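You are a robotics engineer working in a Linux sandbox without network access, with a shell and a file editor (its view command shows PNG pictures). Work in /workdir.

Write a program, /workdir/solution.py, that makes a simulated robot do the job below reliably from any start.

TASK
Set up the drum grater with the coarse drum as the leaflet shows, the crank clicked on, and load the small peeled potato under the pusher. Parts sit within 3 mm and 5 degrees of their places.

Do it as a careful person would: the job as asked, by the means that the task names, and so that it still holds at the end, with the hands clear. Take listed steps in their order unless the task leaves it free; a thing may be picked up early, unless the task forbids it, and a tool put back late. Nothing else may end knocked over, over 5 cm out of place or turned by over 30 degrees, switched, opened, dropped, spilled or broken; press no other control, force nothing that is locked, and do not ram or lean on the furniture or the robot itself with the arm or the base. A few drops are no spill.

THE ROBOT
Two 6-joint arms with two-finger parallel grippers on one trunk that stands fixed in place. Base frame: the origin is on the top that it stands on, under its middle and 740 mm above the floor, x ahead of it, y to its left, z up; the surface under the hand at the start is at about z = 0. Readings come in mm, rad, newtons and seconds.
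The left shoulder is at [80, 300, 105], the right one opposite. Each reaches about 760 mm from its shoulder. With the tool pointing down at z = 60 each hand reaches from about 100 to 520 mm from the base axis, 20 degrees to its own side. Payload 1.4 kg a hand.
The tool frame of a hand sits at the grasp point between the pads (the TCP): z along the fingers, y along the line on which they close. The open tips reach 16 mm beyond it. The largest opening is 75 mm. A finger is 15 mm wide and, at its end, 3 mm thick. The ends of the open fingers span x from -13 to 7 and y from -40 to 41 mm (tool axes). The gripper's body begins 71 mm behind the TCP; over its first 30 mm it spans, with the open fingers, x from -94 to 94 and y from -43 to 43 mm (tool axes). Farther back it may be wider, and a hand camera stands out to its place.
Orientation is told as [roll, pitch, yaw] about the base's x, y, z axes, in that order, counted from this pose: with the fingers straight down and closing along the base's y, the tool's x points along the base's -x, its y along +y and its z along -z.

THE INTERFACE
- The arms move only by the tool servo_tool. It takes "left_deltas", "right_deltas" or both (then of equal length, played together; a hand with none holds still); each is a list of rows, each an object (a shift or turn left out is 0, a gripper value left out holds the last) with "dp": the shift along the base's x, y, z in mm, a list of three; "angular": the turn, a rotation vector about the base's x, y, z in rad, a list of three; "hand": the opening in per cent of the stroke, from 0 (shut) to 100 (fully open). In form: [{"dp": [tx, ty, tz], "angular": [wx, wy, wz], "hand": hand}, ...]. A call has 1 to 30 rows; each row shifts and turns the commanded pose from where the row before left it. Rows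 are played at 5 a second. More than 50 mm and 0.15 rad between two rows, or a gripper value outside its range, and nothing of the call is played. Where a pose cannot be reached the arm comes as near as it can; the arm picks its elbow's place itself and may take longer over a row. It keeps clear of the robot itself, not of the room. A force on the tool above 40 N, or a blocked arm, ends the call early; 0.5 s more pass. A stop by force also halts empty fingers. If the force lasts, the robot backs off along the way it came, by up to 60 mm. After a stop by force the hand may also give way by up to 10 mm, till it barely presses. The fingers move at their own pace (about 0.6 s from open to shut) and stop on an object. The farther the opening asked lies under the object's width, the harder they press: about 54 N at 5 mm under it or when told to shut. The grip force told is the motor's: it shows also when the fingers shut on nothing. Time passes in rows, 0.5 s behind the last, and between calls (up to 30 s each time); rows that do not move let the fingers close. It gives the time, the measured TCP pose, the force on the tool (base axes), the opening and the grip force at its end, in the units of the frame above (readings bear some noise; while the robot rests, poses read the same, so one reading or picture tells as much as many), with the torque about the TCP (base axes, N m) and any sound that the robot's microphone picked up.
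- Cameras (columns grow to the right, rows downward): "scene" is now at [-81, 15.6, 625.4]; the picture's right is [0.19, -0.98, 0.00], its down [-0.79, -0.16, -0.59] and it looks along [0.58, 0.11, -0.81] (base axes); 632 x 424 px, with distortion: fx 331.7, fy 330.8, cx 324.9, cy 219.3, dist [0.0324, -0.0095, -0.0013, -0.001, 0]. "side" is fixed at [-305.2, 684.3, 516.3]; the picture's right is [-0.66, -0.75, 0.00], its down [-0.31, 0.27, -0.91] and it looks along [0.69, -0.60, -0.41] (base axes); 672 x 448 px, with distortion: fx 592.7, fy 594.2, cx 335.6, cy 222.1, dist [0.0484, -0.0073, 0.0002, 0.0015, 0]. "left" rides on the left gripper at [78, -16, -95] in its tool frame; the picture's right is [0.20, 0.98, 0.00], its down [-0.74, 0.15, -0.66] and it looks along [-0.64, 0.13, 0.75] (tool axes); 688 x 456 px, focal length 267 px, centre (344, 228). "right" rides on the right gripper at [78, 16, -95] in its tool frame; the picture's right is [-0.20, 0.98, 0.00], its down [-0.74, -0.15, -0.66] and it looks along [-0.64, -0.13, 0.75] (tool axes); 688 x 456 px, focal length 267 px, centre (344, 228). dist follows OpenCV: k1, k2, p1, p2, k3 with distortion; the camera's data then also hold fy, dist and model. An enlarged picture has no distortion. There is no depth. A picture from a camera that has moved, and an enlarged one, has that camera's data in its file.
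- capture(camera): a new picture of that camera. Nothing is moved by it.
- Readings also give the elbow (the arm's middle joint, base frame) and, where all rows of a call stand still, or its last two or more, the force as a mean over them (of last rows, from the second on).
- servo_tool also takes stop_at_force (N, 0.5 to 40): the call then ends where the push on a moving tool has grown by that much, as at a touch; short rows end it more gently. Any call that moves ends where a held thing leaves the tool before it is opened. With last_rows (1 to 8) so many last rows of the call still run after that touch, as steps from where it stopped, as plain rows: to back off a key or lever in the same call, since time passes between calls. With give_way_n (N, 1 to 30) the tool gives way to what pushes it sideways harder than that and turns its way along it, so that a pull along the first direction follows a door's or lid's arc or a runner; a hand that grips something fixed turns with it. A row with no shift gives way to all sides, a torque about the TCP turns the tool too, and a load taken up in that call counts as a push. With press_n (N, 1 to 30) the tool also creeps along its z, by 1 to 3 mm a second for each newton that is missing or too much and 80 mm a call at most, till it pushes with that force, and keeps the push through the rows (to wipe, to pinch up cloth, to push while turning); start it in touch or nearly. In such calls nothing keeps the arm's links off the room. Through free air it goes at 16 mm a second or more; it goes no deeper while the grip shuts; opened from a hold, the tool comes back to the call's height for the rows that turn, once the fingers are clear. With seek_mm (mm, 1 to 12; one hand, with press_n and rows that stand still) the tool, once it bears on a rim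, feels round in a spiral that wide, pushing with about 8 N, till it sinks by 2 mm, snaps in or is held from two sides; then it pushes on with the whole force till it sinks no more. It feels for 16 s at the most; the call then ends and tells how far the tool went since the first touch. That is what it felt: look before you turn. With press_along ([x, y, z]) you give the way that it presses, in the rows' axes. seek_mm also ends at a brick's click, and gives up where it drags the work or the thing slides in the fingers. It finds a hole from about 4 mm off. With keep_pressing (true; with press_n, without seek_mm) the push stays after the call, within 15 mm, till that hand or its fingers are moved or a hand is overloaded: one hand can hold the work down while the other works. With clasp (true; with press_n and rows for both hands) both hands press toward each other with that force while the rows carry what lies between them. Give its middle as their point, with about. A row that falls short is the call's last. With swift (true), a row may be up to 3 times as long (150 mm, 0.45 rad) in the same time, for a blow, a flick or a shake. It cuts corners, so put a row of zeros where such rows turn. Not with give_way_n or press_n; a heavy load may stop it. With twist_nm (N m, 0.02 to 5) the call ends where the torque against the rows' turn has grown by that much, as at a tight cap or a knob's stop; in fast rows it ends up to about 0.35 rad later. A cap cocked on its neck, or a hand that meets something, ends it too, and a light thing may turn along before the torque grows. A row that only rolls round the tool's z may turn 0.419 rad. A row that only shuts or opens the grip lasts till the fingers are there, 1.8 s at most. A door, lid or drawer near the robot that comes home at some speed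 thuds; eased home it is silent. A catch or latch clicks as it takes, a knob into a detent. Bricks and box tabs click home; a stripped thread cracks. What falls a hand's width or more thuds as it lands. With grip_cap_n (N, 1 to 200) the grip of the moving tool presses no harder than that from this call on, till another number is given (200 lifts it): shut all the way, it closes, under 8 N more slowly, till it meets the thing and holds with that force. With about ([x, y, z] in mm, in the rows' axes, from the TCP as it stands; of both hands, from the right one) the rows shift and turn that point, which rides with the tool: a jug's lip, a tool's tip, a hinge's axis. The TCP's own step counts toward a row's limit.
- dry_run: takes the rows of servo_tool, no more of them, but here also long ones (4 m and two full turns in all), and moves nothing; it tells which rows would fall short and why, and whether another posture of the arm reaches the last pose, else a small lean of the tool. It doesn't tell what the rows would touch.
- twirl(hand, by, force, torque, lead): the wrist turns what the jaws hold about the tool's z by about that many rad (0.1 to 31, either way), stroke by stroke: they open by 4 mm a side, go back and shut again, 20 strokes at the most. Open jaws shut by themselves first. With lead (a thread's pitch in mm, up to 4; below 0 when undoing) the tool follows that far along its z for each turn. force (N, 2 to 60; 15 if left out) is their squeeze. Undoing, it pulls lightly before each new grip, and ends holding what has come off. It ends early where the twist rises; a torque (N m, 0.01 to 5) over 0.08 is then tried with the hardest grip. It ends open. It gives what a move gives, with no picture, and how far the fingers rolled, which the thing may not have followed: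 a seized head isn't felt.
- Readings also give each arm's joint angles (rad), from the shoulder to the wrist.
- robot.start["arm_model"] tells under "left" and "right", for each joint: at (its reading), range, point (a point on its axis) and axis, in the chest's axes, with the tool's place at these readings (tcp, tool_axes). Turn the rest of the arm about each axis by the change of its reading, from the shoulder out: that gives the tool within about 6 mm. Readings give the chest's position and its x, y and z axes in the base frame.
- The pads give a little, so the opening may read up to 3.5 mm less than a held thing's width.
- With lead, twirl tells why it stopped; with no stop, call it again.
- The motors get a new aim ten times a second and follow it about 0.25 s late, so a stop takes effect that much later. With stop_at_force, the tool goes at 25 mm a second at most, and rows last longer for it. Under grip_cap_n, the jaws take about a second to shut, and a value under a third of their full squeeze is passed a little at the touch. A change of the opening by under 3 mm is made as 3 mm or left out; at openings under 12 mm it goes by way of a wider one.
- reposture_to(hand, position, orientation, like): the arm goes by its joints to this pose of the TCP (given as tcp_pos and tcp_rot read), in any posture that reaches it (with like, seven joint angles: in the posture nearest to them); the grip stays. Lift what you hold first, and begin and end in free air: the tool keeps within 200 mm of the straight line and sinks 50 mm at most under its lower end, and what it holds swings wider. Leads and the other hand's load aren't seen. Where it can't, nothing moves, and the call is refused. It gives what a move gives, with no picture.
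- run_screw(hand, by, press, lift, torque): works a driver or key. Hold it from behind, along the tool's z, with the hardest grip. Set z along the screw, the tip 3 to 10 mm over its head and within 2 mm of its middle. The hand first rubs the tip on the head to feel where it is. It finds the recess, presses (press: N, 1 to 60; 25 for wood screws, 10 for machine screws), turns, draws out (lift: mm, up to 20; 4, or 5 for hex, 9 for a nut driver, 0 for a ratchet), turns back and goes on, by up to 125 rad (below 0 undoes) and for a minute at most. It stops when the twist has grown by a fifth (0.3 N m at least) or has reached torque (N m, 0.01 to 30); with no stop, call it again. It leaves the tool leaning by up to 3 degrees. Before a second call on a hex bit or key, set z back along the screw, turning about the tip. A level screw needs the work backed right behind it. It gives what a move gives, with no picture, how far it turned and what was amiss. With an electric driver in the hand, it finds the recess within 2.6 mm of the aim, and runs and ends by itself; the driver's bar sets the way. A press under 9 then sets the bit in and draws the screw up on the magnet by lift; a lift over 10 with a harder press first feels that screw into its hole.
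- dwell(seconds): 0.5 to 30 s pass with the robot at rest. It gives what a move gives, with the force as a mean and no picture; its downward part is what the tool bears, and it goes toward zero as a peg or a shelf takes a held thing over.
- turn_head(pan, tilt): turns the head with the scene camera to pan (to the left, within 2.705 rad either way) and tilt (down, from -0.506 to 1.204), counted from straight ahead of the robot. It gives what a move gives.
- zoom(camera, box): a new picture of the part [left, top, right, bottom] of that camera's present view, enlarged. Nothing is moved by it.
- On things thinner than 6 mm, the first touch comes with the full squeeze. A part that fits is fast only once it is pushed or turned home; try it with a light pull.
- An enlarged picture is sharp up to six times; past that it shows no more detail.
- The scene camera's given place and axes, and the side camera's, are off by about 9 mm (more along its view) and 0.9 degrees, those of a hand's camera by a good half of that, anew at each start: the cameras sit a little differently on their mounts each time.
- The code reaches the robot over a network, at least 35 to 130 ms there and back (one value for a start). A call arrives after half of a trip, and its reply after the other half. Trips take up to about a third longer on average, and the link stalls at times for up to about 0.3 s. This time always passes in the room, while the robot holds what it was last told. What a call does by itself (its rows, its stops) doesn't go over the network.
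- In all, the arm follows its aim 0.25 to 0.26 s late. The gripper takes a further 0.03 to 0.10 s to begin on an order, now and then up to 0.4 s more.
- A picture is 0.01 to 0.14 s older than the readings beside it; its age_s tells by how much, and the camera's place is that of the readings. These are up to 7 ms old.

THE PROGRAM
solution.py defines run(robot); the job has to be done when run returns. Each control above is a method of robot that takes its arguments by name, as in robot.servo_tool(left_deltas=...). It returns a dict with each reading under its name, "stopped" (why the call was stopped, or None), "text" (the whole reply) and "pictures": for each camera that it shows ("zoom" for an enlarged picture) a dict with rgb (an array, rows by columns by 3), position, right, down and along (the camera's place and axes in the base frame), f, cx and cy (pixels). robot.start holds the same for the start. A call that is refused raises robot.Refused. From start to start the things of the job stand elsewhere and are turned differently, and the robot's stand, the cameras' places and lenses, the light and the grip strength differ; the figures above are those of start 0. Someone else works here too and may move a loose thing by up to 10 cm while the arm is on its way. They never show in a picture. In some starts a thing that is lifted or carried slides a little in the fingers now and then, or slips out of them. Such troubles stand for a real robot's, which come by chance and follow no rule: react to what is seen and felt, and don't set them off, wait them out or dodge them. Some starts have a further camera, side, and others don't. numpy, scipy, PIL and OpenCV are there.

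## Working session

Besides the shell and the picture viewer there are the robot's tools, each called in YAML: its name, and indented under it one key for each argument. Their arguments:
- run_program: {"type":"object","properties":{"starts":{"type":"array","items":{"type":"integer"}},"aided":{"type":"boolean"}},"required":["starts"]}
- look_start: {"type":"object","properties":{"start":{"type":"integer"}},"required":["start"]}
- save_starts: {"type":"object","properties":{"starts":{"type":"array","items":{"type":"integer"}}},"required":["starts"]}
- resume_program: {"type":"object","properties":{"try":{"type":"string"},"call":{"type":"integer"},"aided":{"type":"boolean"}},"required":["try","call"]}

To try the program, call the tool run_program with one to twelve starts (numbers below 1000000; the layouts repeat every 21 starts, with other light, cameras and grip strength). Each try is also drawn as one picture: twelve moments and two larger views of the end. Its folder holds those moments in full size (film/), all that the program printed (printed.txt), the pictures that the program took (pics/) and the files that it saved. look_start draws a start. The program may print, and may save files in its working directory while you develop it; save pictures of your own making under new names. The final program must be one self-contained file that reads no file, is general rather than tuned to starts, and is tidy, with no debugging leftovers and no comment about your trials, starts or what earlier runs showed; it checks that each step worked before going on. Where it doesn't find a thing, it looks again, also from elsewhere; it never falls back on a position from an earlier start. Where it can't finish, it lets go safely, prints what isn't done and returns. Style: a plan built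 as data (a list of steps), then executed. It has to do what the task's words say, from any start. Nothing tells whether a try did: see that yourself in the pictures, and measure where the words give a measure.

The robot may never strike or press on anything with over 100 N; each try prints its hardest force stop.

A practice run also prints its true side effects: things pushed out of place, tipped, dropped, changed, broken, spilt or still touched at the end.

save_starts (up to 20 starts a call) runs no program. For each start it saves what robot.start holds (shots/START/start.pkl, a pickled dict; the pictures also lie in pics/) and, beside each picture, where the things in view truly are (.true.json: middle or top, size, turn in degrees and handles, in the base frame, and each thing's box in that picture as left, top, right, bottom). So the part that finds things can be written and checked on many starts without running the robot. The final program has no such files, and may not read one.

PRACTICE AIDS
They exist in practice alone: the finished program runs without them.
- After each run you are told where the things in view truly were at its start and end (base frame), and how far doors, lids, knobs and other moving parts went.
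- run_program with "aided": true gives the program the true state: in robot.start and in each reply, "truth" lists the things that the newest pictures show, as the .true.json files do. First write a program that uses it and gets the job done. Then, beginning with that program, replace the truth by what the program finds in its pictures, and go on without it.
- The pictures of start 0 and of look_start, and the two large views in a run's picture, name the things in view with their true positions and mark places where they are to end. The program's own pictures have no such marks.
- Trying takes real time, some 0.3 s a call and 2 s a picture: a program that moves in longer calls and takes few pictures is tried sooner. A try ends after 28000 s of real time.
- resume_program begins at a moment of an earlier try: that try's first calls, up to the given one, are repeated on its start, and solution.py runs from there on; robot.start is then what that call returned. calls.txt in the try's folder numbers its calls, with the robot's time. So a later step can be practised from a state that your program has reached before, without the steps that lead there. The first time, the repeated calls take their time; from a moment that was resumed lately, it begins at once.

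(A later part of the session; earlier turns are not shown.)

```bash
cd /workdir && cat src/a_geom.py src/b_shape.py src/c_parts.py
```

```text
import functools
import itertools
import math

import cv2
import numpy as np
from scipy.spatial.distance import cdist
from scipy.spatial.transform import Rotation

# ----------------------------------------------------------------------------
# Poses: 4 x 4 matrices, millimetres and radians
# ----------------------------------------------------------------------------

X, Y, Z = np.eye(3)
DEG = math.pi / 180


def unit(v):
    v = np.asarray(v, float)
    return v / np.maximum(np.linalg.norm(v, axis=-1, keepdims=True), 1e-12)


def rot(vector):
    return cv2.Rodrigues(np.asarray(vector, float))[0]


def rotvec(R):
    return Rotation.from_matrix(R).as_rotvec()


def pose(p=(0, 0, 0), R=np.eye(3)):
    T = np.eye(4)
    T[:3, :3], T[:3, 3] = R, p
    return T


def turn(vector, about=(0, 0, 0)):
    R = rot(vector)
    return pose(about - R @ np.asarray(about, float), R)


def frame(p, z, y):
    """The pose at p whose z axis is z and whose y axis lies nearest to y."""
    z = unit(z)
    x = unit(np.cross(y, z))
    return pose(p, np.column_stack([x, np.cross(z, x), z]))


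def inv(T):
    out = np.zeros_like(T)
    out[..., :3, :3] = np.swapaxes(T[..., :3, :3], -1, -2)
    out[..., :3, 3] = -np.einsum('...ji,...j->...i', T[..., :3, :3], T[..., :3, 3])
    out[..., 3, 3] = 1
    return out


def apply(T, points):
    return np.asarray(points, float) @ np.swapaxes(T[..., :3, :3], -1, -2) + (
        T[:3, 3] if T.ndim == 2 else T[..., None, :3, 3])


def shifted(T, d):
    return pose(T[:3, 3] + d, T[:3, :3])


def nudged(T, step):
    """T shifted by step[:3] and turned by step[3:] about its own origin."""
    return pose(T[:3, 3] + step[:3], rot(step[3:]) @ T[:3, :3])


def step_to(A, B):
    return np.concatenate([B[:3, 3] - A[:3, 3], rotvec(B[:3, :3] @ A[:3, :3].T)])


def gap(A, B):
    step = step_to(A, B)
    return np.linalg.norm(step[:3]), np.linalg.norm(step[3:])


def wrap(angle):
    return (angle + math.pi) % (2 * math.pi) - math.pi


def yaw_of(T):
    return math.atan2(T[1, 0], T[0, 0])


# ----------------------------------------------------------------------------
# Arm kinematics
# ----------------------------------------------------------------------------

SIDE = {'left': 1.0, 'right': -1.0}
OTHER = {'left': 'right', 'right': 'left'}
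TOOL_DOWN = np.diag([-1.0, 1.0, -1.0])
UPPER_ARM, FOREARM, FOREARM_BEND, WRIST = 264.0, 252.24, 0.24017, 74.04
TOOL_AHEAD, TOOL_ASIDE = 166.3, 44.0
Q_LOW = np.array([-2.5, -1.536, 0.035, -1.536, -1.536, -2.059])
Q_HIGH = np.array([2.5, 2.059, 3.054, 1.536, 1.536, 2.059])


def column(side):
    return np.array([60.0, 300 * SIDE[side], 105.0])


def chain(side, q):
    """Points (shoulder, elbow, wrist, wrist end), joint axes and tool pose."""
    q = np.asarray(q, float)
    angle = [q[..., i, None] for i in range(6)]
    out = np.cos(angle[0]) * X + np.sin(angle[0]) * Y
    across = np.cos(angle[0]) * Y - np.sin(angle[0]) * X

    def leaning(a):
        return np.sin(a) * out + np.cos(a) * Z

    pitch = angle[1] + angle[2] + angle[3]
    shoulder = column(side) + 20 * out
    elbow = shoulder + UPPER_ARM * leaning(angle[1])
    wrist = elbow + FOREARM * leaning(angle[1] + angle[2] - FOREARM_BEND)
    end = wrist + WRIST * leaning(pitch)
    z = np.cos(angle[4]) * leaning(pitch) + np.sin(angle[4]) * across
    x0 = leaning(pitch + math.pi / 2)
    x = np.cos(angle[5]) * x0 + np.sin(angle[5]) * np.cross(z, x0)
    T = np.zeros(q.shape[:-1] + (4, 4))
    T[..., :3, :] = np.stack([x, np.cross(z, x), z, end + TOOL_AHEAD * z + TOOL_ASIDE * x], -1)
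    T[..., 3, 3] = 1
    return (shoulder, elbow, wrist, end), (Z + 0 * z, across, across, across, -x0, z), T


def forward(side, q):
    return chain(side, q)[2]


def jacobian(side, q):
    (shoulder, elbow, wrist, end), axes, T = chain(side, q)
    pivots = (column(side), shoulder, elbow, wrist, end, end)
    return np.array([np.concatenate([np.cross(a, T[:3, 3] - p), a]) for a, p in zip(axes, pivots)]).T


def inverse(side, T):
    """Joint angles for tool poses, and how far inside their ranges they lie."""
    x, z = T[..., :3, 0], T[..., :3, 2]
    end = T[..., :3, 3] - TOOL_AHEAD * z - TOOL_ASIDE * x - column(side)
    q1 = np.arctan2(end[..., 1], end[..., 0])
    c, s = np.cos(q1), np.sin(q1)
    pitch = np.arctan2(z[..., 0] * c + z[..., 1] * s, z[..., 2])
    q5 = np.arcsin(np.clip(z[..., 1] * c - z[..., 0] * s, -1, 1))
    r = np.hypot(end[..., 0], end[..., 1]) - 20 - WRIST * np.sin(pitch)
    h = end[..., 2] - WRIST * np.cos(pitch)
    cos_elbow = (r * r + h * h - UPPER_ARM ** 2 - FOREARM ** 2) / (2 * UPPER_ARM * FOREARM)
    bend = np.arccos(np.clip(cos_elbow, -1, 1))
    q2 = np.arctan2(r, h) - np.arctan2(FOREARM * np.sin(bend), UPPER_ARM + FOREARM * np.cos(bend))
    q3 = bend + FOREARM_BEND
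    x0 = np.stack([np.cos(pitch) * c, np.cos(pitch) * s, -np.sin(pitch)], -1)
    q6 = np.arctan2((x * np.cross(z, x0)).sum(-1), (x * x0).sum(-1))
    q = np.stack([q1, q2, q3, wrap(pitch - q2 - q3), q5, q6], -1)
    room = np.minimum(q - Q_LOW, Q_HIGH - q).min(-1)
    return q, np.minimum(np.minimum(room, bend - 0.3), 1.4 - np.abs(q5))


def read_pose(reply, side):
    R = Rotation.from_euler('xyz', reply[side + '_tcp_rot']).as_matrix() @ TOOL_DOWN
    return pose(reply[side + '_tcp_pos'], R)
# ----------------------------------------------------------------------------
# Shapes: unions of convex solids, with the lines that show in a picture
# ----------------------------------------------------------------------------

COLOURS = ('green', 'red', 'cream', 'steel', 'yellow', 'black', 'wood', 'potato')


class Solid:
    """A convex body lofted through rings of corners that run anticlockwise."""

    def __init__(self, colour, rings, lines=True, shown=slice(None)):
        rings = np.asarray(rings, float)
        after = np.roll(rings, -1, 1)
        axis = unit(np.cross(rings[0], after[0]).sum(0))
        walls = unit(np.cross(after[1:] - rings[:-1], rings[1:] - after[:-1]))
        caps = np.broadcast_to(axis, rings[:1].shape)
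        faces = np.concatenate([-caps, walls, caps])
        normals = np.concatenate([walls.reshape(-1, 3), [-axis, axis]])
        self.colour = COLOURS.index(colour)
        self.corners = rings.reshape(-1, 3)
        self.planes = normals, (self.corners @ normals.T).max(0)
        self.centre = (self.corners.min(0) + self.corners.max(0)) / 2
        self.half = self.corners.max(0) - self.centre
        self.radius = np.linalg.norm(self.corners - self.centre, axis=1).max()
        self.wires = np.concatenate([np.stack(ends, -2).reshape(-1, 2, 3)
                                     for ends in ((rings, after), (rings[:-1], rings[1:]))])
        around = np.stack([rings, after, faces[:-1], faces[1:]], -2)[shown].reshape(-1, 4, 3)
        along = np.stack([rings[:-1], rings[1:], np.roll(walls, 1, 1), walls], -2).reshape(-1, 4, 3)
        self.edges = np.concatenate([around, along])[:None if lines else 0]

    def mark(self, ring, normal):
        """Adds the outline of an opening in the face with this normal."""
        normal = np.broadcast_to(normal, ring.shape)
        self.edges = np.concatenate([self.edges, np.stack([ring, np.roll(ring, -1, 0), normal, normal], 1)])
        return self

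    def height_over(self, points):
        """How far points lie outside at the least; below zero inside."""
        return (points @ self.planes[0].T - self.planes[1]).max(-1)

    def blocks(self, eye, rays):
        """Which of the stretches from eye to eye + rays pass through the body."""
        normals, offsets = self.planes
        slope = rays @ normals.T
        with np.errstate(divide='ignore', invalid='ignore'):
            t = (offsets - 0.2 - normals @ eye) / slope
        enter = np.where(slope < 0, t, 0).max(1)
        return enter < np.where(slope >= 0, t, 1).min(1)


def circle(centre, radius, axis=Z, corners=40):
    a = np.arange(corners) * 2 * math.pi / corners
    u = np.roll(np.abs(axis), 1)
    return centre + radius * (np.outer(np.cos(a), u) + np.outer(np.sin(a), np.cross(axis, u)))


def oblong(centre, length, width, radius=0.0):
    """A level rectangle, with round corners if radius is given."""
    points = []
    for k, (i, j) in enumerate([(1, 1), (-1, 1), (-1, -1), (1, -1)]):
        for a in (k + np.linspace(0, 1, 6 if radius else 1)) * math.pi / 2:
            points.append([i * (length / 2 - radius) + radius * math.cos(a),
                           j * (width / 2 - radius) + radius * math.sin(a), 0])
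    return np.array(points) + centre


def lathe(colour, profile, axis=Z, origin=(0, 0, 0), corners=40, lines=True):
    """A round body from (place along the axis, radius) pairs."""
    return Solid(colour, [circle(origin + h * axis, r, axis, corners) for h, r in profile], lines)


def block(colour, x, y, z, radius=0.0, lines=True):
    """A box from its spans along x, y and z."""
    middle = np.array([sum(x) / 2, sum(y) / 2, 0])
    return Solid(colour, [oblong(middle + h * Z, x[1] - x[0], y[1] - y[0], radius) for h in z], lines)


class Shape:
    """A rigid thing made of solids."""

    def __init__(self, *solids):
        self.solids = solids
        self.corners = np.concatenate([s.corners for s in solids])
        self.centre = (self.corners.min(0) + self.corners.max(0)) / 2
        self.half = self.corners.max(0) - self.centre
        self.radius = np.linalg.norm(self.corners - self.centre, axis=1).max()
        self.edges = np.concatenate([s.edges for s in solids])
        self.colours = np.concatenate([np.full(len(s.edges), s.colour) for s in solids])
        bend = (self.edges[:, 2] * self.edges[:, 3]).sum(1)
        self.crisp = (bend < math.cos(28 * DEG)) | (self.edges[:, 2] == self.edges[:, 3]).all(1)

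    def lines(self, eye, count):
        """Evenly spread points on the lines that face the eye.

        Gives their edges, their places along these, and whether they are on an outline.
        """
        a, b, n1, n2 = self.edges.transpose(1, 0, 2)
        sight = unit(eye - a)
        f1, f2 = (n1 * sight).sum(1), (n2 * sight).sum(1)
        outline = (f1 > 0) != (f2 > 0)
        shown = np.flatnonzero(outline | self.crisp & (np.minimum(f1, f2) > 0.05))
        length = np.linalg.norm(np.cross(b[shown] - a[shown], sight[shown]), axis=1) + 1e-9
        ends = np.cumsum(length)
        at = (np.arange(count) + 0.5) / count * ends[-1]
        k = np.searchsorted(ends, at)
        return shown[k], 1 - (ends[k] - at) / length[k], outline[shown[k]]

    def on_edges(self, edge, t):
        return self.edges[edge, 0] + t[:, None] * (self.edges[edge, 1] - self.edges[edge, 0])

    def hides(self, eye, points):
        rays = points - eye
        length = np.linalg.norm(rays, axis=1)
        hidden = np.zeros(len(points), bool)
        for solid in self.solids:
            to = solid.centre - eye
            ahead = rays @ to / length
            near = np.flatnonzero(~hidden & (to @ to - ahead ** 2 < solid.radius ** 2)
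                                  & (ahead - solid.radius < length))
            if len(near):
                hidden[near] = solid.blocks(eye, rays[near])
        return hidden

    def height_over(self, points, reach=40.0):
        """The clearance of points from the shape, told truly only up to reach."""
        out = np.full(len(points), reach)
        near = np.flatnonzero((np.abs(points - self.centre) < self.half + reach).all(1))
        for solid in self.solids if len(near) else ():
            close = near[(np.abs(points[near] - solid.centre) < solid.half + reach).all(1)]
            out[close] = np.minimum(out[close], solid.height_over(points[close]))
        return out

    def skin(self, spacing):
        """Points spread over the shape's corners and edges."""
        a, b = np.concatenate([s.wires for s in self.solids]).transpose(1, 0, 2)
        points = np.concatenate([np.linspace(p, q, int(np.linalg.norm(q - p) / spacing * 2) + 2) for p, q in zip(a, b)])
        chosen, distance = [], np.linalg.norm(points - self.centre, axis=1) + spacing
        while distance.max() > 0.6 * spacing:
            chosen.append(points[distance.argmax()])
            distance = np.minimum(distance, np.linalg.norm(points - chosen[-1], axis=1))
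        return np.array(chosen)


class Balls:
    """A rough shape made of spheres."""

    def __init__(self, centres, radii):
        self.centres, self.radii = centres, radii

    def hides(self, eye, points):
        rays, to = points - eye, self.centres - eye
        t = np.clip(rays @ to.T / (rays ** 2).sum(1)[:, None], 0, 1)
        return (np.linalg.norm(t[..., None] * rays[:, None] - to, axis=-1) < self.radii).any(1)

    def height_over(self, points, reach=40.0):
        return np.minimum((cdist(points, self.centres) - self.radii).min(1), reach)


class Frame:
    """A pose that is counted from a parent frame, or from the robot's base."""

    def __init__(self, name, T=np.eye(4), shape=None, parent=None):
        self.name, self.local, self.shape, self.parent = name, T, shape, parent

    @property
    def T(self):
        return self.local if self.parent is None else self.parent.T @ self.local

    @property
    def centre(self):
        return apply(self.T, self.shape.centre)

    def lineage(self):
        return [self] + (self.parent.lineage() if self.parent else [])

    def attach(self, parent, T=None):
        """Hangs the frame on another parent, staying where it is or going to T."""
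        T = self.T if T is None else T
        self.parent, self.local = parent, T if parent is None else inv(parent.T) @ T


def hidden_by(things, eye, points):
    hidden = np.zeros(len(points), bool)
    for thing in things:
        back = inv(thing.T)
        open_ = np.flatnonzero(~hidden)
        hidden[open_] = thing.shape.hides(apply(back, eye), apply(back, points[open_]))
    return hidden
# ----------------------------------------------------------------------------
# The things of the job, and the robot's own body
# ----------------------------------------------------------------------------

def at(x=0.0, y=0.0, z=0.0):
    return np.array([x, y, z], float)


def drum_shape(colour):
    return Shape(lathe(colour, [(0, 29.5), (8, 29.5)], X).mark(circle(at(), 23.5, X), -X),
                 lathe('steel', [(8, 26.3), (74, 26.3)], X),
                 lathe(colour, [(74, 26.5), (80, 26.5), (83, 23.5)], X),
                 lathe(colour, [(83, 5.5), (104, 5.5), (107, 3.5)], X, corners=24))


def with_pin_holes(solid, x, y, z):
    for sign in (1, -1):
        solid.mark(circle(at(x, sign * y, z), 4.3, Y, 16), sign * Y)
    return solid


def plate_shape():
    plate = block('black', (-35.4, 34.6), (-99.5, 99.5), (0, 0.7), 8)
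    for x, y in itertools.product((-20.5, 19.5), (-96, -50, 50, 96)):
        plate.mark(circle(at(x, y, 0.7), 3, Z, 12), Z)
    return Shape(plate, lathe('black', [(0, 42), (64, 42)], corners=12, lines=False))


SHAPES = {
    'base': Shape(
        block('green', (-95, 95), (-58, 58), (0, 14), 25),
        lathe('green', [(14, 40), (17, 40)], origin=at(-36)).mark(circle(at(-36, 0, 17), 37), Z),
        block('green', (20, 70), (-24, 24), (14, 80), 5),
        with_pin_holes(Solid('green', [oblong(at(45, 0, z), 36 - c, 34 - c) for z, c in ((80, 0), (100, 0), (104, 6))]),
                       45, 17, 92)),
    'housing': Shape(
        with_pin_holes(block('cream', (-25, 25), (-24, 24), (0, 33)), 0, 24, 12),
        lathe('cream', [(-42, 31), (40, 31)], X, at(z=62))
        .mark(circle(at(-42, 0, 62), 28, X), -X).mark(circle(at(40, 0, 62), 6.6, X, 16), X),
        block('cream', (-29, 29), (-27, 27), (62, 156)).mark(oblong(at(z=156), 52, 48), Z)),
    'pin': Shape(
        lathe('red', [(0, 9), (18, 9)], X, corners=24),
        lathe('steel', [(18, 3.5), (71, 3.5), (74, 1.8)], X, corners=24)),
    'drum': drum_shape('red'),
    'fine drum': drum_shape('yellow'),
    'crank': Shape(
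        lathe('green', [(0, 11), (24, 11)], X, corners=24).mark(circle(at(), 7.5, X, 24), -X),
        block('green', (16, 24), (-7, 7), (-58, -5)),
        lathe('red', [(24, 9), (27, 11), (53, 11), (56, 8)], X, at(z=-52), 24)),
    'pusher': Shape(
        block('green', (-24, 24), (-22, 22), (0, 47), 3),
        block('green', (-29, 29), (-27, 27), (47, 51), 5),
        lathe('green', [(51, 8.5), (64, 8.5)], corners=24),
        lathe('green', [(64, 14.5), (72, 14.5), (74, 12.5)], corners=24)),
    'bowl': Shape(lathe('steel', [(0, 33), (12, 43), (28, 48), (48, 50)])),
    'potato': Shape(lathe('potato', [(-22 * math.cos(a), 21 * math.sin(a)) for a in np.linspace(0.25, 2.89, 9)],
                          X, corners=20)),
    'board': Shape(block('wood', (-125, 125), (-115, 115), (0, 10), 10)),
    'plate': plate_shape(),
}

# Sections through a finger: z, back and front along x, inner and outer face beyond the gap.
FINGER = ((-65, -60, 8, 4, 24), (-55, -62, 8.5, 3, 22.3), (-18, -28, 8.4, 0.3, 7),
          (4, -10, 7.5, 0, 3.4), (12, -2.5, 7, 0, 2.3))


def span(a, b):
    return min(a, b), max(a, b)


def camera_mount(side):
    m = -SIDE[side]
    return frame((77.5, 16 * m, -95.5), (-0.643, -0.133 * m, 0.7543), (-0.7385, -0.1532 * m, -0.6566))


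@functools.lru_cache(maxsize=400)
def finger_solids(opening):
    solids = []
    for sign in (1, -1):
        rings = []
        for z, back, front, inner, outer in FINGER:
            low, high = span(sign * (opening / 2 + inner), sign * (opening / 2 + outer))
            rings.append([(front, high, z), (back, high, z), (back, low, z), (front, low, z)])
        ends = (slice(0, 1), slice(0), slice(0), slice(1, 2))
        solids += [Solid('black', rings[k:k + 2], shown=shown) for k, shown in enumerate(ends)]
    return solids


@functools.lru_cache(maxsize=400)
def hand_shape(side, opening):
    m, half = -SIDE[side], opening / 2
    boxes = [((-50, 12), span(m * (-half - 24), m * (33 - half)), (-76, -65)),
             ((-90, -35), span(m * (half + 24), m * (half - 33)), (-76, -58)),
             ((-94, 6), (-45, 45), (-92, -71)),
             ((-94, -70), (-16, 16), (-122, -92)),
             ((79, 104), span(m * 2, m * 34), (-124, -96)),
             ((-15, 79), span(m * 2, m * 20), (-130, -112))]
    return Shape(*finger_solids(opening), *(block('black', *box, lines=False) for box in boxes),
                 lathe('black', [(-175, 31), (-92, 31)], origin=at(-TOOL_ASIDE), corners=8, lines=False))


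@functools.lru_cache(maxsize=400)
def hand_skin(side, opening):
    """Points on the fingers, and on the rest of the hand."""
    solids = hand_shape(side, opening).solids
    return Shape(*solids[:8]).skin(13), Shape(*solids[8:]).skin(30)


LINK_RADII = np.array([52, 40, 38, 42, 56, 46, 36, 36, 38, 48, 46, 42, 40.0])


def link_centres(side, q):
    (shoulder, elbow, wrist, end), axes, _ = chain(side, q)
    ahead = unit(wrist - elbow)
    bracket = elbow + 60 * (math.cos(FOREARM_BEND) * np.cross(ahead, axes[1]) - math.sin(FOREARM_BEND) * ahead)
    upper = [shoulder + t * (elbow - shoulder) for t in (0, 0.27, 0.5, 0.73, 1)]
    fore = [bracket + t * (wrist - bracket) for t in (0.1, 0.35, 0.55, 0.77, 1)]
    return np.stack(upper + fore + [end, end + 50 * axes[4], end + 85 * axes[4]], -2)


TRUNK = Frame('trunk', shape=Balls(np.array([at(-80 * t, 0, 30 + 600 * t) for t in np.linspace(0, 1, 16)]),
                                   np.array([58, 50] + [24] * 12 + [50, 60.0])))
```

```bash
cd /workdir && cat src/d_view.py src/e_fit.py src/f_space.py
```

```text
# ----------------------------------------------------------------------------
# Pictures, and fitting shapes to them
# ----------------------------------------------------------------------------

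DIRECTIONS = 8


def ramp(value, low, high):
    return np.clip((value - low) / (high - low), 0, 1)


def camera_pose(picture):
    return frame(picture['position'], picture['along'], picture['down'])


def sample(image, points):
    points = points.astype(np.float32).reshape(len(points), -1, 2)
    return cv2.remap(image, points, None, cv2.INTER_LINEAR)


class View:
    """A picture without distortion, tied to the frame of its camera."""

    def __init__(self, camera, picture, white=None):
        rgb = np.asarray(picture['rgb'])
        self.camera, self.f = camera, float(picture['f'])
        self.middle = np.array([picture['cx'], picture['cy']], float) - 0.5
        self.size = np.array(rgb.shape[1::-1])
        if 'dist' in picture:
            K = np.array([[self.f, 0, self.middle[0]], [0, self.f, self.middle[1]], [0, 0, 1]])
            lens = K * [[1, 1, 1], [1, picture['fy'] / self.f, 1], [1, 1, 1]]
            maps = cv2.initUndistortRectifyMap(lens, np.asarray(picture['dist'], float), None, K,
                                               tuple(self.size), cv2.CV_32FC1)
            rgb = cv2.remap(rgb, *maps, cv2.INTER_CUBIC, borderMode=cv2.BORDER_REPLICATE)
        self.rgb = rgb
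        smooth = cv2.GaussianBlur(rgb.astype(np.float32), (0, 0), 0.7)
        self.white = self.find_white(smooth) if white is None else white
        level = 110 * np.log(smooth + 60)
        self.slopes = [cv2.Scharr(level, cv2.CV_32F, *d, scale=1 / 32) for d in ((1, 0), (0, 1))]
        self.colours = self.classify(smooth / self.white)
        self.maps = {}

    @staticmethod
    def find_white(rgb):
        """The colour cast, from the pale surfaces in the picture."""
        flat = rgb[::4, ::4].reshape(-1, 3)
        top, low = flat.max(1), flat.min(1)
        pale = flat[(low > 0.7 * top) & (top > 90) & (top < 248)]
        cast = np.median(pale / pale.mean(1, keepdims=True), 0) if len(pale) > 200 else np.ones(3)
        return cast.astype(np.float32)

    @staticmethod
    def classify(rgb):
        """For each of COLOURS, how well each pixel matches it, from 0 to 1."""
        r, g, b = cv2.split(rgb + 6)
        top = np.maximum(np.maximum(r, g), b)
        tint = 1 - np.minimum(np.minimum(r, g), b) / top
        green = ramp(g / r, 1.06, 1.2) * ramp(g / b, 0.98, 1.08)
        red = ramp(r / g, 1.45, 1.9) * ramp(b / g, 0.66, 0.8)
        cream = ramp(tint, 0.36, 0.24) * ramp(top, 45, 75) * (1 - green)
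        yellow = ramp(b / g, 0.5, 0.38) * ramp(g / r, 0.66, 0.74)
        black = ramp(top, 125, 90) * ramp(tint, 0.36, 0.24) * (1 - green)
        wood = ramp(r / g, 1.15, 1.25) * ramp(b / g, 0.88, 0.78) * (1 - yellow)
        potato = ramp(b / g, 0.86, 0.76) * ramp(g / r, 0.82, 0.88) * ramp(g / r, 1.12, 1.04) * (1 - yellow)
        return [green, red, cream, 1 - np.maximum(green, red), yellow, black, wood, potato]

    def pixels(self, local):
        return self.middle + self.f * local[..., :2] / np.maximum(local[..., 2:], 1.0)

    def project(self, points):
        return self.pixels(apply(inv(self.camera.T), points))

    def inside(self, pixels, border=3):
        return ((pixels >= border) & (pixels < self.size - 1 - border)).all(-1)

    def rays(self, pixels):
        local = np.concatenate([(pixels - self.middle) / self.f, np.ones(pixels.shape[:-1] + (1,))], -1)
        return local @ self.camera.T[:3, :3].T

    def on_level(self, pixels, z):
        """Where the rays through these pixels come down to the height z."""
        eye, rays = self.camera.T[:3, 3], self.rays(np.asarray(pixels, float))
        return eye + rays * (z - eye[2]) / np.minimum(rays[..., 2:], -1e-3)

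    @staticmethod
    def sharpness(gx, gy, nx, ny):
        """The picture's slope across a line, less its slope along the line."""
        across = np.sqrt(((gx * nx + gy * ny) ** 2).sum(-1))
        return across, np.maximum(across - 1.5 * np.sqrt(((gy * nx - gx * ny) ** 2).sum(-1)), 0)

    def search_maps(self, shrink):
        """Maps of edges by direction, then of colours, at a smaller size."""
        if shrink not in self.maps:
            size = tuple(-(-self.size // shrink))
            maps = []
            for a in np.arange(DIRECTIONS) * math.pi / DIRECTIONS:
                edge = self.sharpness(*self.slopes, math.cos(a), math.sin(a))[1]
                edge = cv2.dilate(edge * edge / (edge * edge + 9), np.ones((shrink | 1,) * 2, np.uint8))
                edge = cv2.resize(edge, size, interpolation=cv2.INTER_AREA)
                maps.append(cv2.GaussianBlur(edge, (0, 0), 0.7) - 0.5 * cv2.GaussianBlur(edge, (0, 0), 4))
            self.maps[shrink] = maps + [cv2.resize(c, size, interpolation=cv2.INTER_AREA) for c in self.colours]
        return self.maps[shrink]


class Trace:
    """The points on a thing's lines that a view should show."""

    def __init__(self, view, thing, others=(), count=400, border=3):
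        shape, T = thing.shape, thing.T
        eye = view.camera.T[:3, 3]
        own_eye = apply(inv(T), eye)
        edge, t, outline = shape.lines(own_eye, count)
        own = shape.on_edges(edge, t)
        to_camera = inv(view.camera.T) @ T
        local = apply(to_camera, own)
        keep = np.flatnonzero((local[:, 2] > 15) & view.inside(view.pixels(local), border))
        keep = keep[~shape.hides(own_eye, own[keep])]
        self.unhidden = len(keep)
        keep = keep[~hidden_by([o for o in others if o is not thing], eye, apply(T, own[keep]))]
        self.view, self.thing, self.share = view, thing, len(keep) / count
        self.edge, self.t, self.outline, self.own = edge[keep], t[keep], outline[keep], own[keep]
        self.colour = shape.colours[self.edge]
        a, b, n1, n2 = shape.edges[self.edge].transpose(1, 0, 2)
        local = local[keep]
        self.pixels = view.pixels(local)
        along = unit(view.pixels(local + 0.1 * unit(b - a) @ to_camera[:3, :3].T) - self.pixels)
        outward = view.pixels(local + 0.1 * (n1 + n2) @ to_camera[:3, :3].T) - self.pixels
        normal = along[:, ::-1] * [1, -1]
        self.normal = normal * np.where((normal * outward).sum(1) < 0, -1, 1)[:, None]
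        self.scale = view.f / local[:, 2]

    def __len__(self):
        return len(self.edge)

    def now(self):
        return self.view.project(apply(self.thing.T, self.own))

    def colour_at(self, pixels):
        out = np.zeros(pixels.shape[:-1], np.float32)
        for c in np.unique(self.colour):
            mine = self.colour == c
            out[mine] = sample(self.view.colours[c], pixels[mine]).reshape(out[mine].shape)
        return out

    def find_edges(self, reach, most=4):
        """Looks along the normals for edges: their offsets, and how good they are."""
        steps = np.arange(-reach - 1, reach + 2)
        line = self.pixels[:, None] + steps[:, None] * self.normal[:, None]
        aside = self.normal[:, None, ::-1] * [1.5, -1.5]
        gx, gy = (sum(sample(s, line + k * aside) for k in (-1, 0, 1)) / 3 for s in self.view.slopes)
        slope, clean = self.view.sharpness(gx, gy, self.normal[:, :1, None], self.normal[:, 1:, None])
        inner = self.colour_at(line - 2.2 * self.normal[:, None])
        outer = self.colour_at(line + 2.2 * self.normal[:, None])
        match = np.where(self.outline[:, None], inner, np.maximum(inner, outer))
        good = clean ** 2 / (clean ** 2 + 4) * (0.25 + 0.75 * match)
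        before, here, after = slope[:, :-2], slope[:, 1:-1], slope[:, 2:]
        good = np.where((here > before) & (here >= after), good[:, 1:-1], 0)
        place = steps[1:-1] + 0.5 * (after - before) / np.maximum(2 * here - before - after, 1e-6)
        best = np.argsort(-good, 1)[:, :most]
        self.good = np.take_along_axis(good, best, 1)
        self.offsets = np.where(self.good > 0, np.take_along_axis(place, best, 1), 1e3)

    def weigh(self, moved, spread):
        """For points moved along their normals: how far off their edges lie, and how surely."""
        miss = self.offsets - moved[..., None]
        w = self.good * np.exp(-0.5 * (miss / spread) ** 2)
        total = w.sum(-1)
        return (w * miss).sum(-1) / (total + 1e-9), total / (total + 0.15)
def slack(mm, degrees):
    """How far a pose may be off: standard deviations along and about three axes."""
    return np.diag(np.concatenate([np.broadcast_to(mm, 3), np.broadcast_to(degrees, 3) * DEG]))


def level_slack(mm, degrees):
    return slack((mm, mm, 0), (0, 0, degrees))


def match_template(maps, layers, pixels, weights, low, span):
    """Sums the maps under a set of points for every shift from low to low + span."""
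    total = np.zeros(span[::-1], np.float32)
    height, width = maps[0].shape
    for layer, (x, y), weight in zip(layers, (np.rint(pixels).astype(int) + low).tolist(), weights):
        x0, y0, x1, y1 = max(x, 0), max(y, 0), min(x + span[0], width), min(y + span[1], height)
        if x0 < x1 and y0 < y1:
            total[y0 - y:y1 - y, x0 - x:x1 - x] += weight * maps[layer][y0:y1, x0:x1]
    return total


def template(trace, shrink):
    """Points to match for a trace: (index in the trace, layer, offset in pixels, weight)."""
    index = np.arange(len(trace))
    direction = np.arctan2(trace.normal[:, 1], trace.normal[:, 0]) / math.pi * DIRECTIONS
    tinted = index[trace.outline & (trace.colour != COLOURS.index('steel'))][::2]
    return (np.concatenate([index, tinted]),
            np.concatenate([np.rint(direction).astype(int) % DIRECTIONS, DIRECTIONS + trace.colour[tinted]]),
            np.concatenate([0 * trace.normal, -(1.5 + shrink) * trace.normal[tinted]]),
            np.concatenate([np.full(len(index), 1 / len(index)), np.full(len(tinted), 0.4 / max(len(tinted), 1))]))


class Fit:
    """Moves frames, each within its slack, till the things' lines lie on the pictures' edges."""

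    def __init__(self, slacks, scenery):
        self.scenery, self.free, count = scenery, {}, 0
        for f, S in slacks.items():
            S = S[:, np.abs(S).sum(0) > 0]
            self.free[f] = f.local, S, slice(count, count + S.shape[1])
            count += S.shape[1]
        self.u, self.information = np.zeros(count), np.eye(count)
        self.pairs, self.support = [], {}

    def set(self, u):
        self.u = u
        for f, (start, S, part) in self.free.items():
            f.local = nudged(start, S @ u[part])

    def motion(self, points, thing, observer):
        """How points on a thing move against an observer, by the unknowns."""
        out = np.zeros((len(points), 3, len(self.u)))
        for sign, lineage in ((1, thing.lineage()), (-1, observer.lineage())):
            for f in lineage:
                if f in self.free:
                    _, S, part = self.free[f]
                    R = f.parent.T[:3, :3] if f.parent else np.eye(3)
                    swing = np.cross((R @ S[3:]).T, (points - f.T[:3, 3])[:, None])
                    out[:, :, part] += sign * (R @ S[:3] + swing.transpose(0, 2, 1))
        return out

    def flow(self, trace):
        """How a trace's pixels move by the unknowns."""
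        camera = trace.view.camera
        points = apply(trace.thing.T, trace.own)
        local = apply(inv(camera.T), points)
        moves = camera.T[:3, :3].T @ self.motion(points, trace.thing, camera)
        return trace.scale[:, None, None] * (moves[:, :2] - (local[:, :2] / local[:, 2:])[..., None] * moves[:, 2:])

    def doubt(self, thing, observer, own_points):
        """The standard deviation, in mm, of the worst known of these points of a thing."""
        moves = self.motion(apply(thing.T, own_points), thing, observer)
        return math.sqrt(np.linalg.eigvalsh(moves @ np.linalg.inv(self.information) @ moves.transpose(0, 2, 1)).max())

    def scan(self, trace, most=3):
        """The best few coarse matches of a trace within what is still unknown."""
        root = np.linalg.cholesky(np.linalg.inv(self.information))
        flow = self.flow(trace) @ root
        drift = flow.mean(0)
        spread = drift @ drift.T + np.eye(2)
        to_shift = drift.T @ np.linalg.inv(spread)
        bend = ((flow - drift) @ (np.eye(len(self.u)) - to_shift @ drift)).reshape(-1, len(self.u))
        _, size, modes = np.linalg.svd(bend, full_matrices=False)
        size, modes = size[:4] / math.sqrt(len(trace)), modes[:4]
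        window = np.minimum(3 * np.sqrt(np.diag(spread)), 260)
        if window.max() < 5 and size[0] < 1.5:
            return [self.u]
        shrink = int(np.clip(max(window.max() / 28, size[0] / 2.5), 1, max(1, np.ptp(trace.pixels, axis=0).max() / 36)))
        step = 1.3 * shrink / np.maximum(size, 1e-3)
        while np.prod(2 * np.floor(2.6 / step) + 1) > 140:
            step *= 1.15
        reach = np.ceil(window / shrink).astype(int)
        shifts = shrink * np.stack(np.meshgrid(*(np.arange(-r, r + 1) for r in reach)), -1)
        far = np.einsum('...i,ij,...j', shifts, np.linalg.inv(spread), shifts)
        index, layers, offsets, weights = template(trace, shrink)
        found = []
        for amounts in itertools.product(*(np.arange(-(2.6 // s), 2.6 // s + 1) * s for s in step)):
            if np.linalg.norm(amounts) < 3:
                v = modes.T @ amounts
                pixels = ((trace.pixels + flow @ v)[index] + offsets + 0.5) / shrink - 0.5
                score = match_template(trace.view.search_maps(shrink), layers, pixels, weights, -reach, 2 * reach + 1)
                score = score - 0.008 * (far + v @ v)
                for _ in range(2):
                    at = np.unravel_index(score.argmax(), score.shape)
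                    found.append((score[at], v + to_shift @ shifts[at]))
                    score = np.where(np.abs(shifts - shifts[at]).max(-1) < 3 * shrink, -1, score)
        chosen = []
        for _, v in sorted(found, key=lambda item: -item[0]):
            if all(np.sqrt(((flow @ (v - w)) ** 2).sum(1).mean()) > 2.5 * shrink for w in chosen):
                chosen.append(v)
                if len(chosen) == most:
                    break
        return [self.u + root @ v for v in chosen]

    def polish(self, pairs, mean, information, spreads, count=300):
        """Settles on the nearest edges; gives the information after it and each pair's support."""
        total, support = information, {}
        for spread in spreads:
            terms = []
            for view, thing in pairs:
                trace = Trace(view, thing, self.scenery, count)
                support[view, thing] = 0.0
                if len(trace) >= 8:
                    trace.find_edges(int(2.5 * spread + 2))
                    rows = np.einsum('ni,nij->nj', trace.normal, self.flow(trace))
                    worth = min(1, 40 / len(trace)) / (0.3 ** 2 + (0.1 * trace.scale) ** 2)
                    terms.append((trace, rows, worth))
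            step = np.zeros(len(self.u))
            for width in spread * np.array([1, 1, 1, 0.8, 0.8, 0.65, 0.65]):
                total, pull = information.copy(), information @ (mean - self.u - step)
                for trace, rows, worth in terms:
                    miss, sure = trace.weigh(rows @ step, width)
                    weighted = rows.T * (sure * worth / max(1, width))
                    total += weighted @ rows
                    pull += weighted @ miss
                step = step + np.linalg.solve(total, pull)
            self.set(self.u + step)
            for trace, rows, _ in terms:
                near = np.exp(-0.5 * ((trace.offsets - (rows @ step)[:, None]) / np.maximum(0.9, 0.3 * trace.scale[:, None])) ** 2)
                support[trace.view, trace.thing] = float((trace.good * near).max(1).mean())
        return total, support

    def lock(self, view, thing, needed=0.3):
        """Finds a thing in a view, and keeps the match if enough of its lines are there."""
        trace = Trace(view, thing, self.scenery, 110)
        if len(trace) < 14:
            return False
        mean, results = self.u, []
        for start in self.scan(trace):
            self.set(start)
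            information, support = self.polish([(view, thing)], mean, self.information, (4, 2, 1.2), 200)
            off = self.u - mean
            results.append((support[view, thing] - 0.004 * off @ self.information @ off, self.u, information))
        score, u, information = max(results, key=lambda result: result[0])
        self.support[view, thing] = score
        self.set(u if score >= needed else mean)
        if score >= needed:
            self.information = information
            self.pairs.append((view, thing))
        return score >= needed

    def finish(self):
        """Settles all matches together."""
        count = len(self.u)
        self.information, support = self.polish(self.pairs, np.zeros(count), np.eye(count), (1.6, 1.0), 500)
        self.support.update(support)
# ----------------------------------------------------------------------------
# Keeping clear of things, and finding ways between them
# ----------------------------------------------------------------------------

JOINT_REACH = np.array([450, 480, 400, 260, 200, 130.0])
FAR = 45.0


def clearance(points, obstacles, radii=0.0):
    """The least clearance of each set of points from the table and the obstacles."""
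    flat = points.reshape(-1, 3)
    reach = FAR + np.max(radii)
    height = np.minimum(flat[:, 2], reach)
    for thing in obstacles:
        height = np.minimum(height, thing.shape.height_over(apply(inv(thing.T), flat), reach))
    return (height.reshape(points.shape[:-1]) - radii).min(-1)


class Space:
    """The postures of one arm, with a given opening and load, among obstacles."""

    def __init__(self, side, opening, obstacles, load=np.zeros((0, 3))):
        self.side, self.obstacles = side, obstacles
        self.points = np.concatenate([*hand_skin(side, round(opening)), load])
        self.random = np.random.default_rng(1)

    def clearance(self, q):
        points, links = apply(forward(self.side, q), self.points), link_centres(self.side, q)
        own = np.linalg.norm(points[:, ::3, None] - links[:, None, :5], axis=-1) - LINK_RADII[:5]
        others = [o for o in self.obstacles if o.name != self.side + ' plate']
        return np.minimum.reduce([clearance(points, self.obstacles), own.min((1, 2)) + 10,
                                  clearance(links[:, 1:], others, LINK_RADII[1:]) + 5])

    def route(self, start, goal, margins=(38, 26, 16)):
        """Postures to pass through from start to goal, or None."""
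        ends = np.array([start, goal])
        room = self.clearance(ends) - 2

        def length(a, b):
            return np.linalg.norm((b - a) * JOINT_REACH, axis=-1)

        def is_free(a, b):
            q = np.linspace(a, b, int(length(a, b) / 16) + 2)
            needed = np.minimum(margin, (room + 0.2 * length(ends, q[:, None])).min(1))
            return all((self.clearance(q[k::4]) >= needed[k::4]).all() for k in range(min(4, len(q))))

        def grow(tree, target, most):
            k = int(np.argmin(length(np.array([q for q, _ in tree]), target)))
            for share in (1, 0.5, 0.2):
                t = min(1, share * most / (length(tree[k][0], target) + 1e-9))
                q = tree[k][0] + t * (target - tree[k][0])
                if is_free(tree[k][0], q):
                    tree.append((q, k))
                    return q
            return None

        def branch(tree):
            k, out = len(tree) - 1, []
            while k is not None:
                out.append(tree[k][0])
                k = tree[k][1]
            return out

        for margin in margins:
            if is_free(start, goal):
                return [goal]
            trees = [(start, None)], [(goal, None)]
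            for n in range(160):
                target = start + self.random.uniform(-0.2, 1.2, 6) * (goal - start)
                target += self.random.normal((0, -0.25, -0.15, -0.1, 0, 0), (0.25, 0.35, 0.35, 0.4, 0.35, 0.4))
                target = np.clip(target, Q_LOW + (0.1, 0.6, 0.7, 0.1, 0.3, 0.1), Q_HIGH - (0.1, 0.3, 0.3, 0.1, 0.3, 0.1))
                new = grow(trees[n % 2], target, 260)
                met = None if new is None else grow(trees[1 - n % 2], new, 3000)
                if met is not None and np.allclose(met, new):
                    path = branch(trees[0])[::-1] + branch(trees[1])[1:]
                    return self.shorten(path, is_free)[1:]
        return None

    def shorten(self, path, is_free):
        for attempt in range(14):
            k = 0
            while k + 2 < len(path) and attempt % 6 == 0:
                if is_free(path[k], path[k + 2]):
                    del path[k + 1]
                else:
                    k += 1
            if len(path) > 2:
                k = self.random.integers(1, len(path) - 1)
                q = path[k] + self.random.uniform(0, 0.7, 6) * ((path[k - 1] + path[k + 1]) / 2 - path[k])
                if is_free(path[k - 1], q) and is_free(q, path[k + 1]):
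                    path[k] = q
        return path
```

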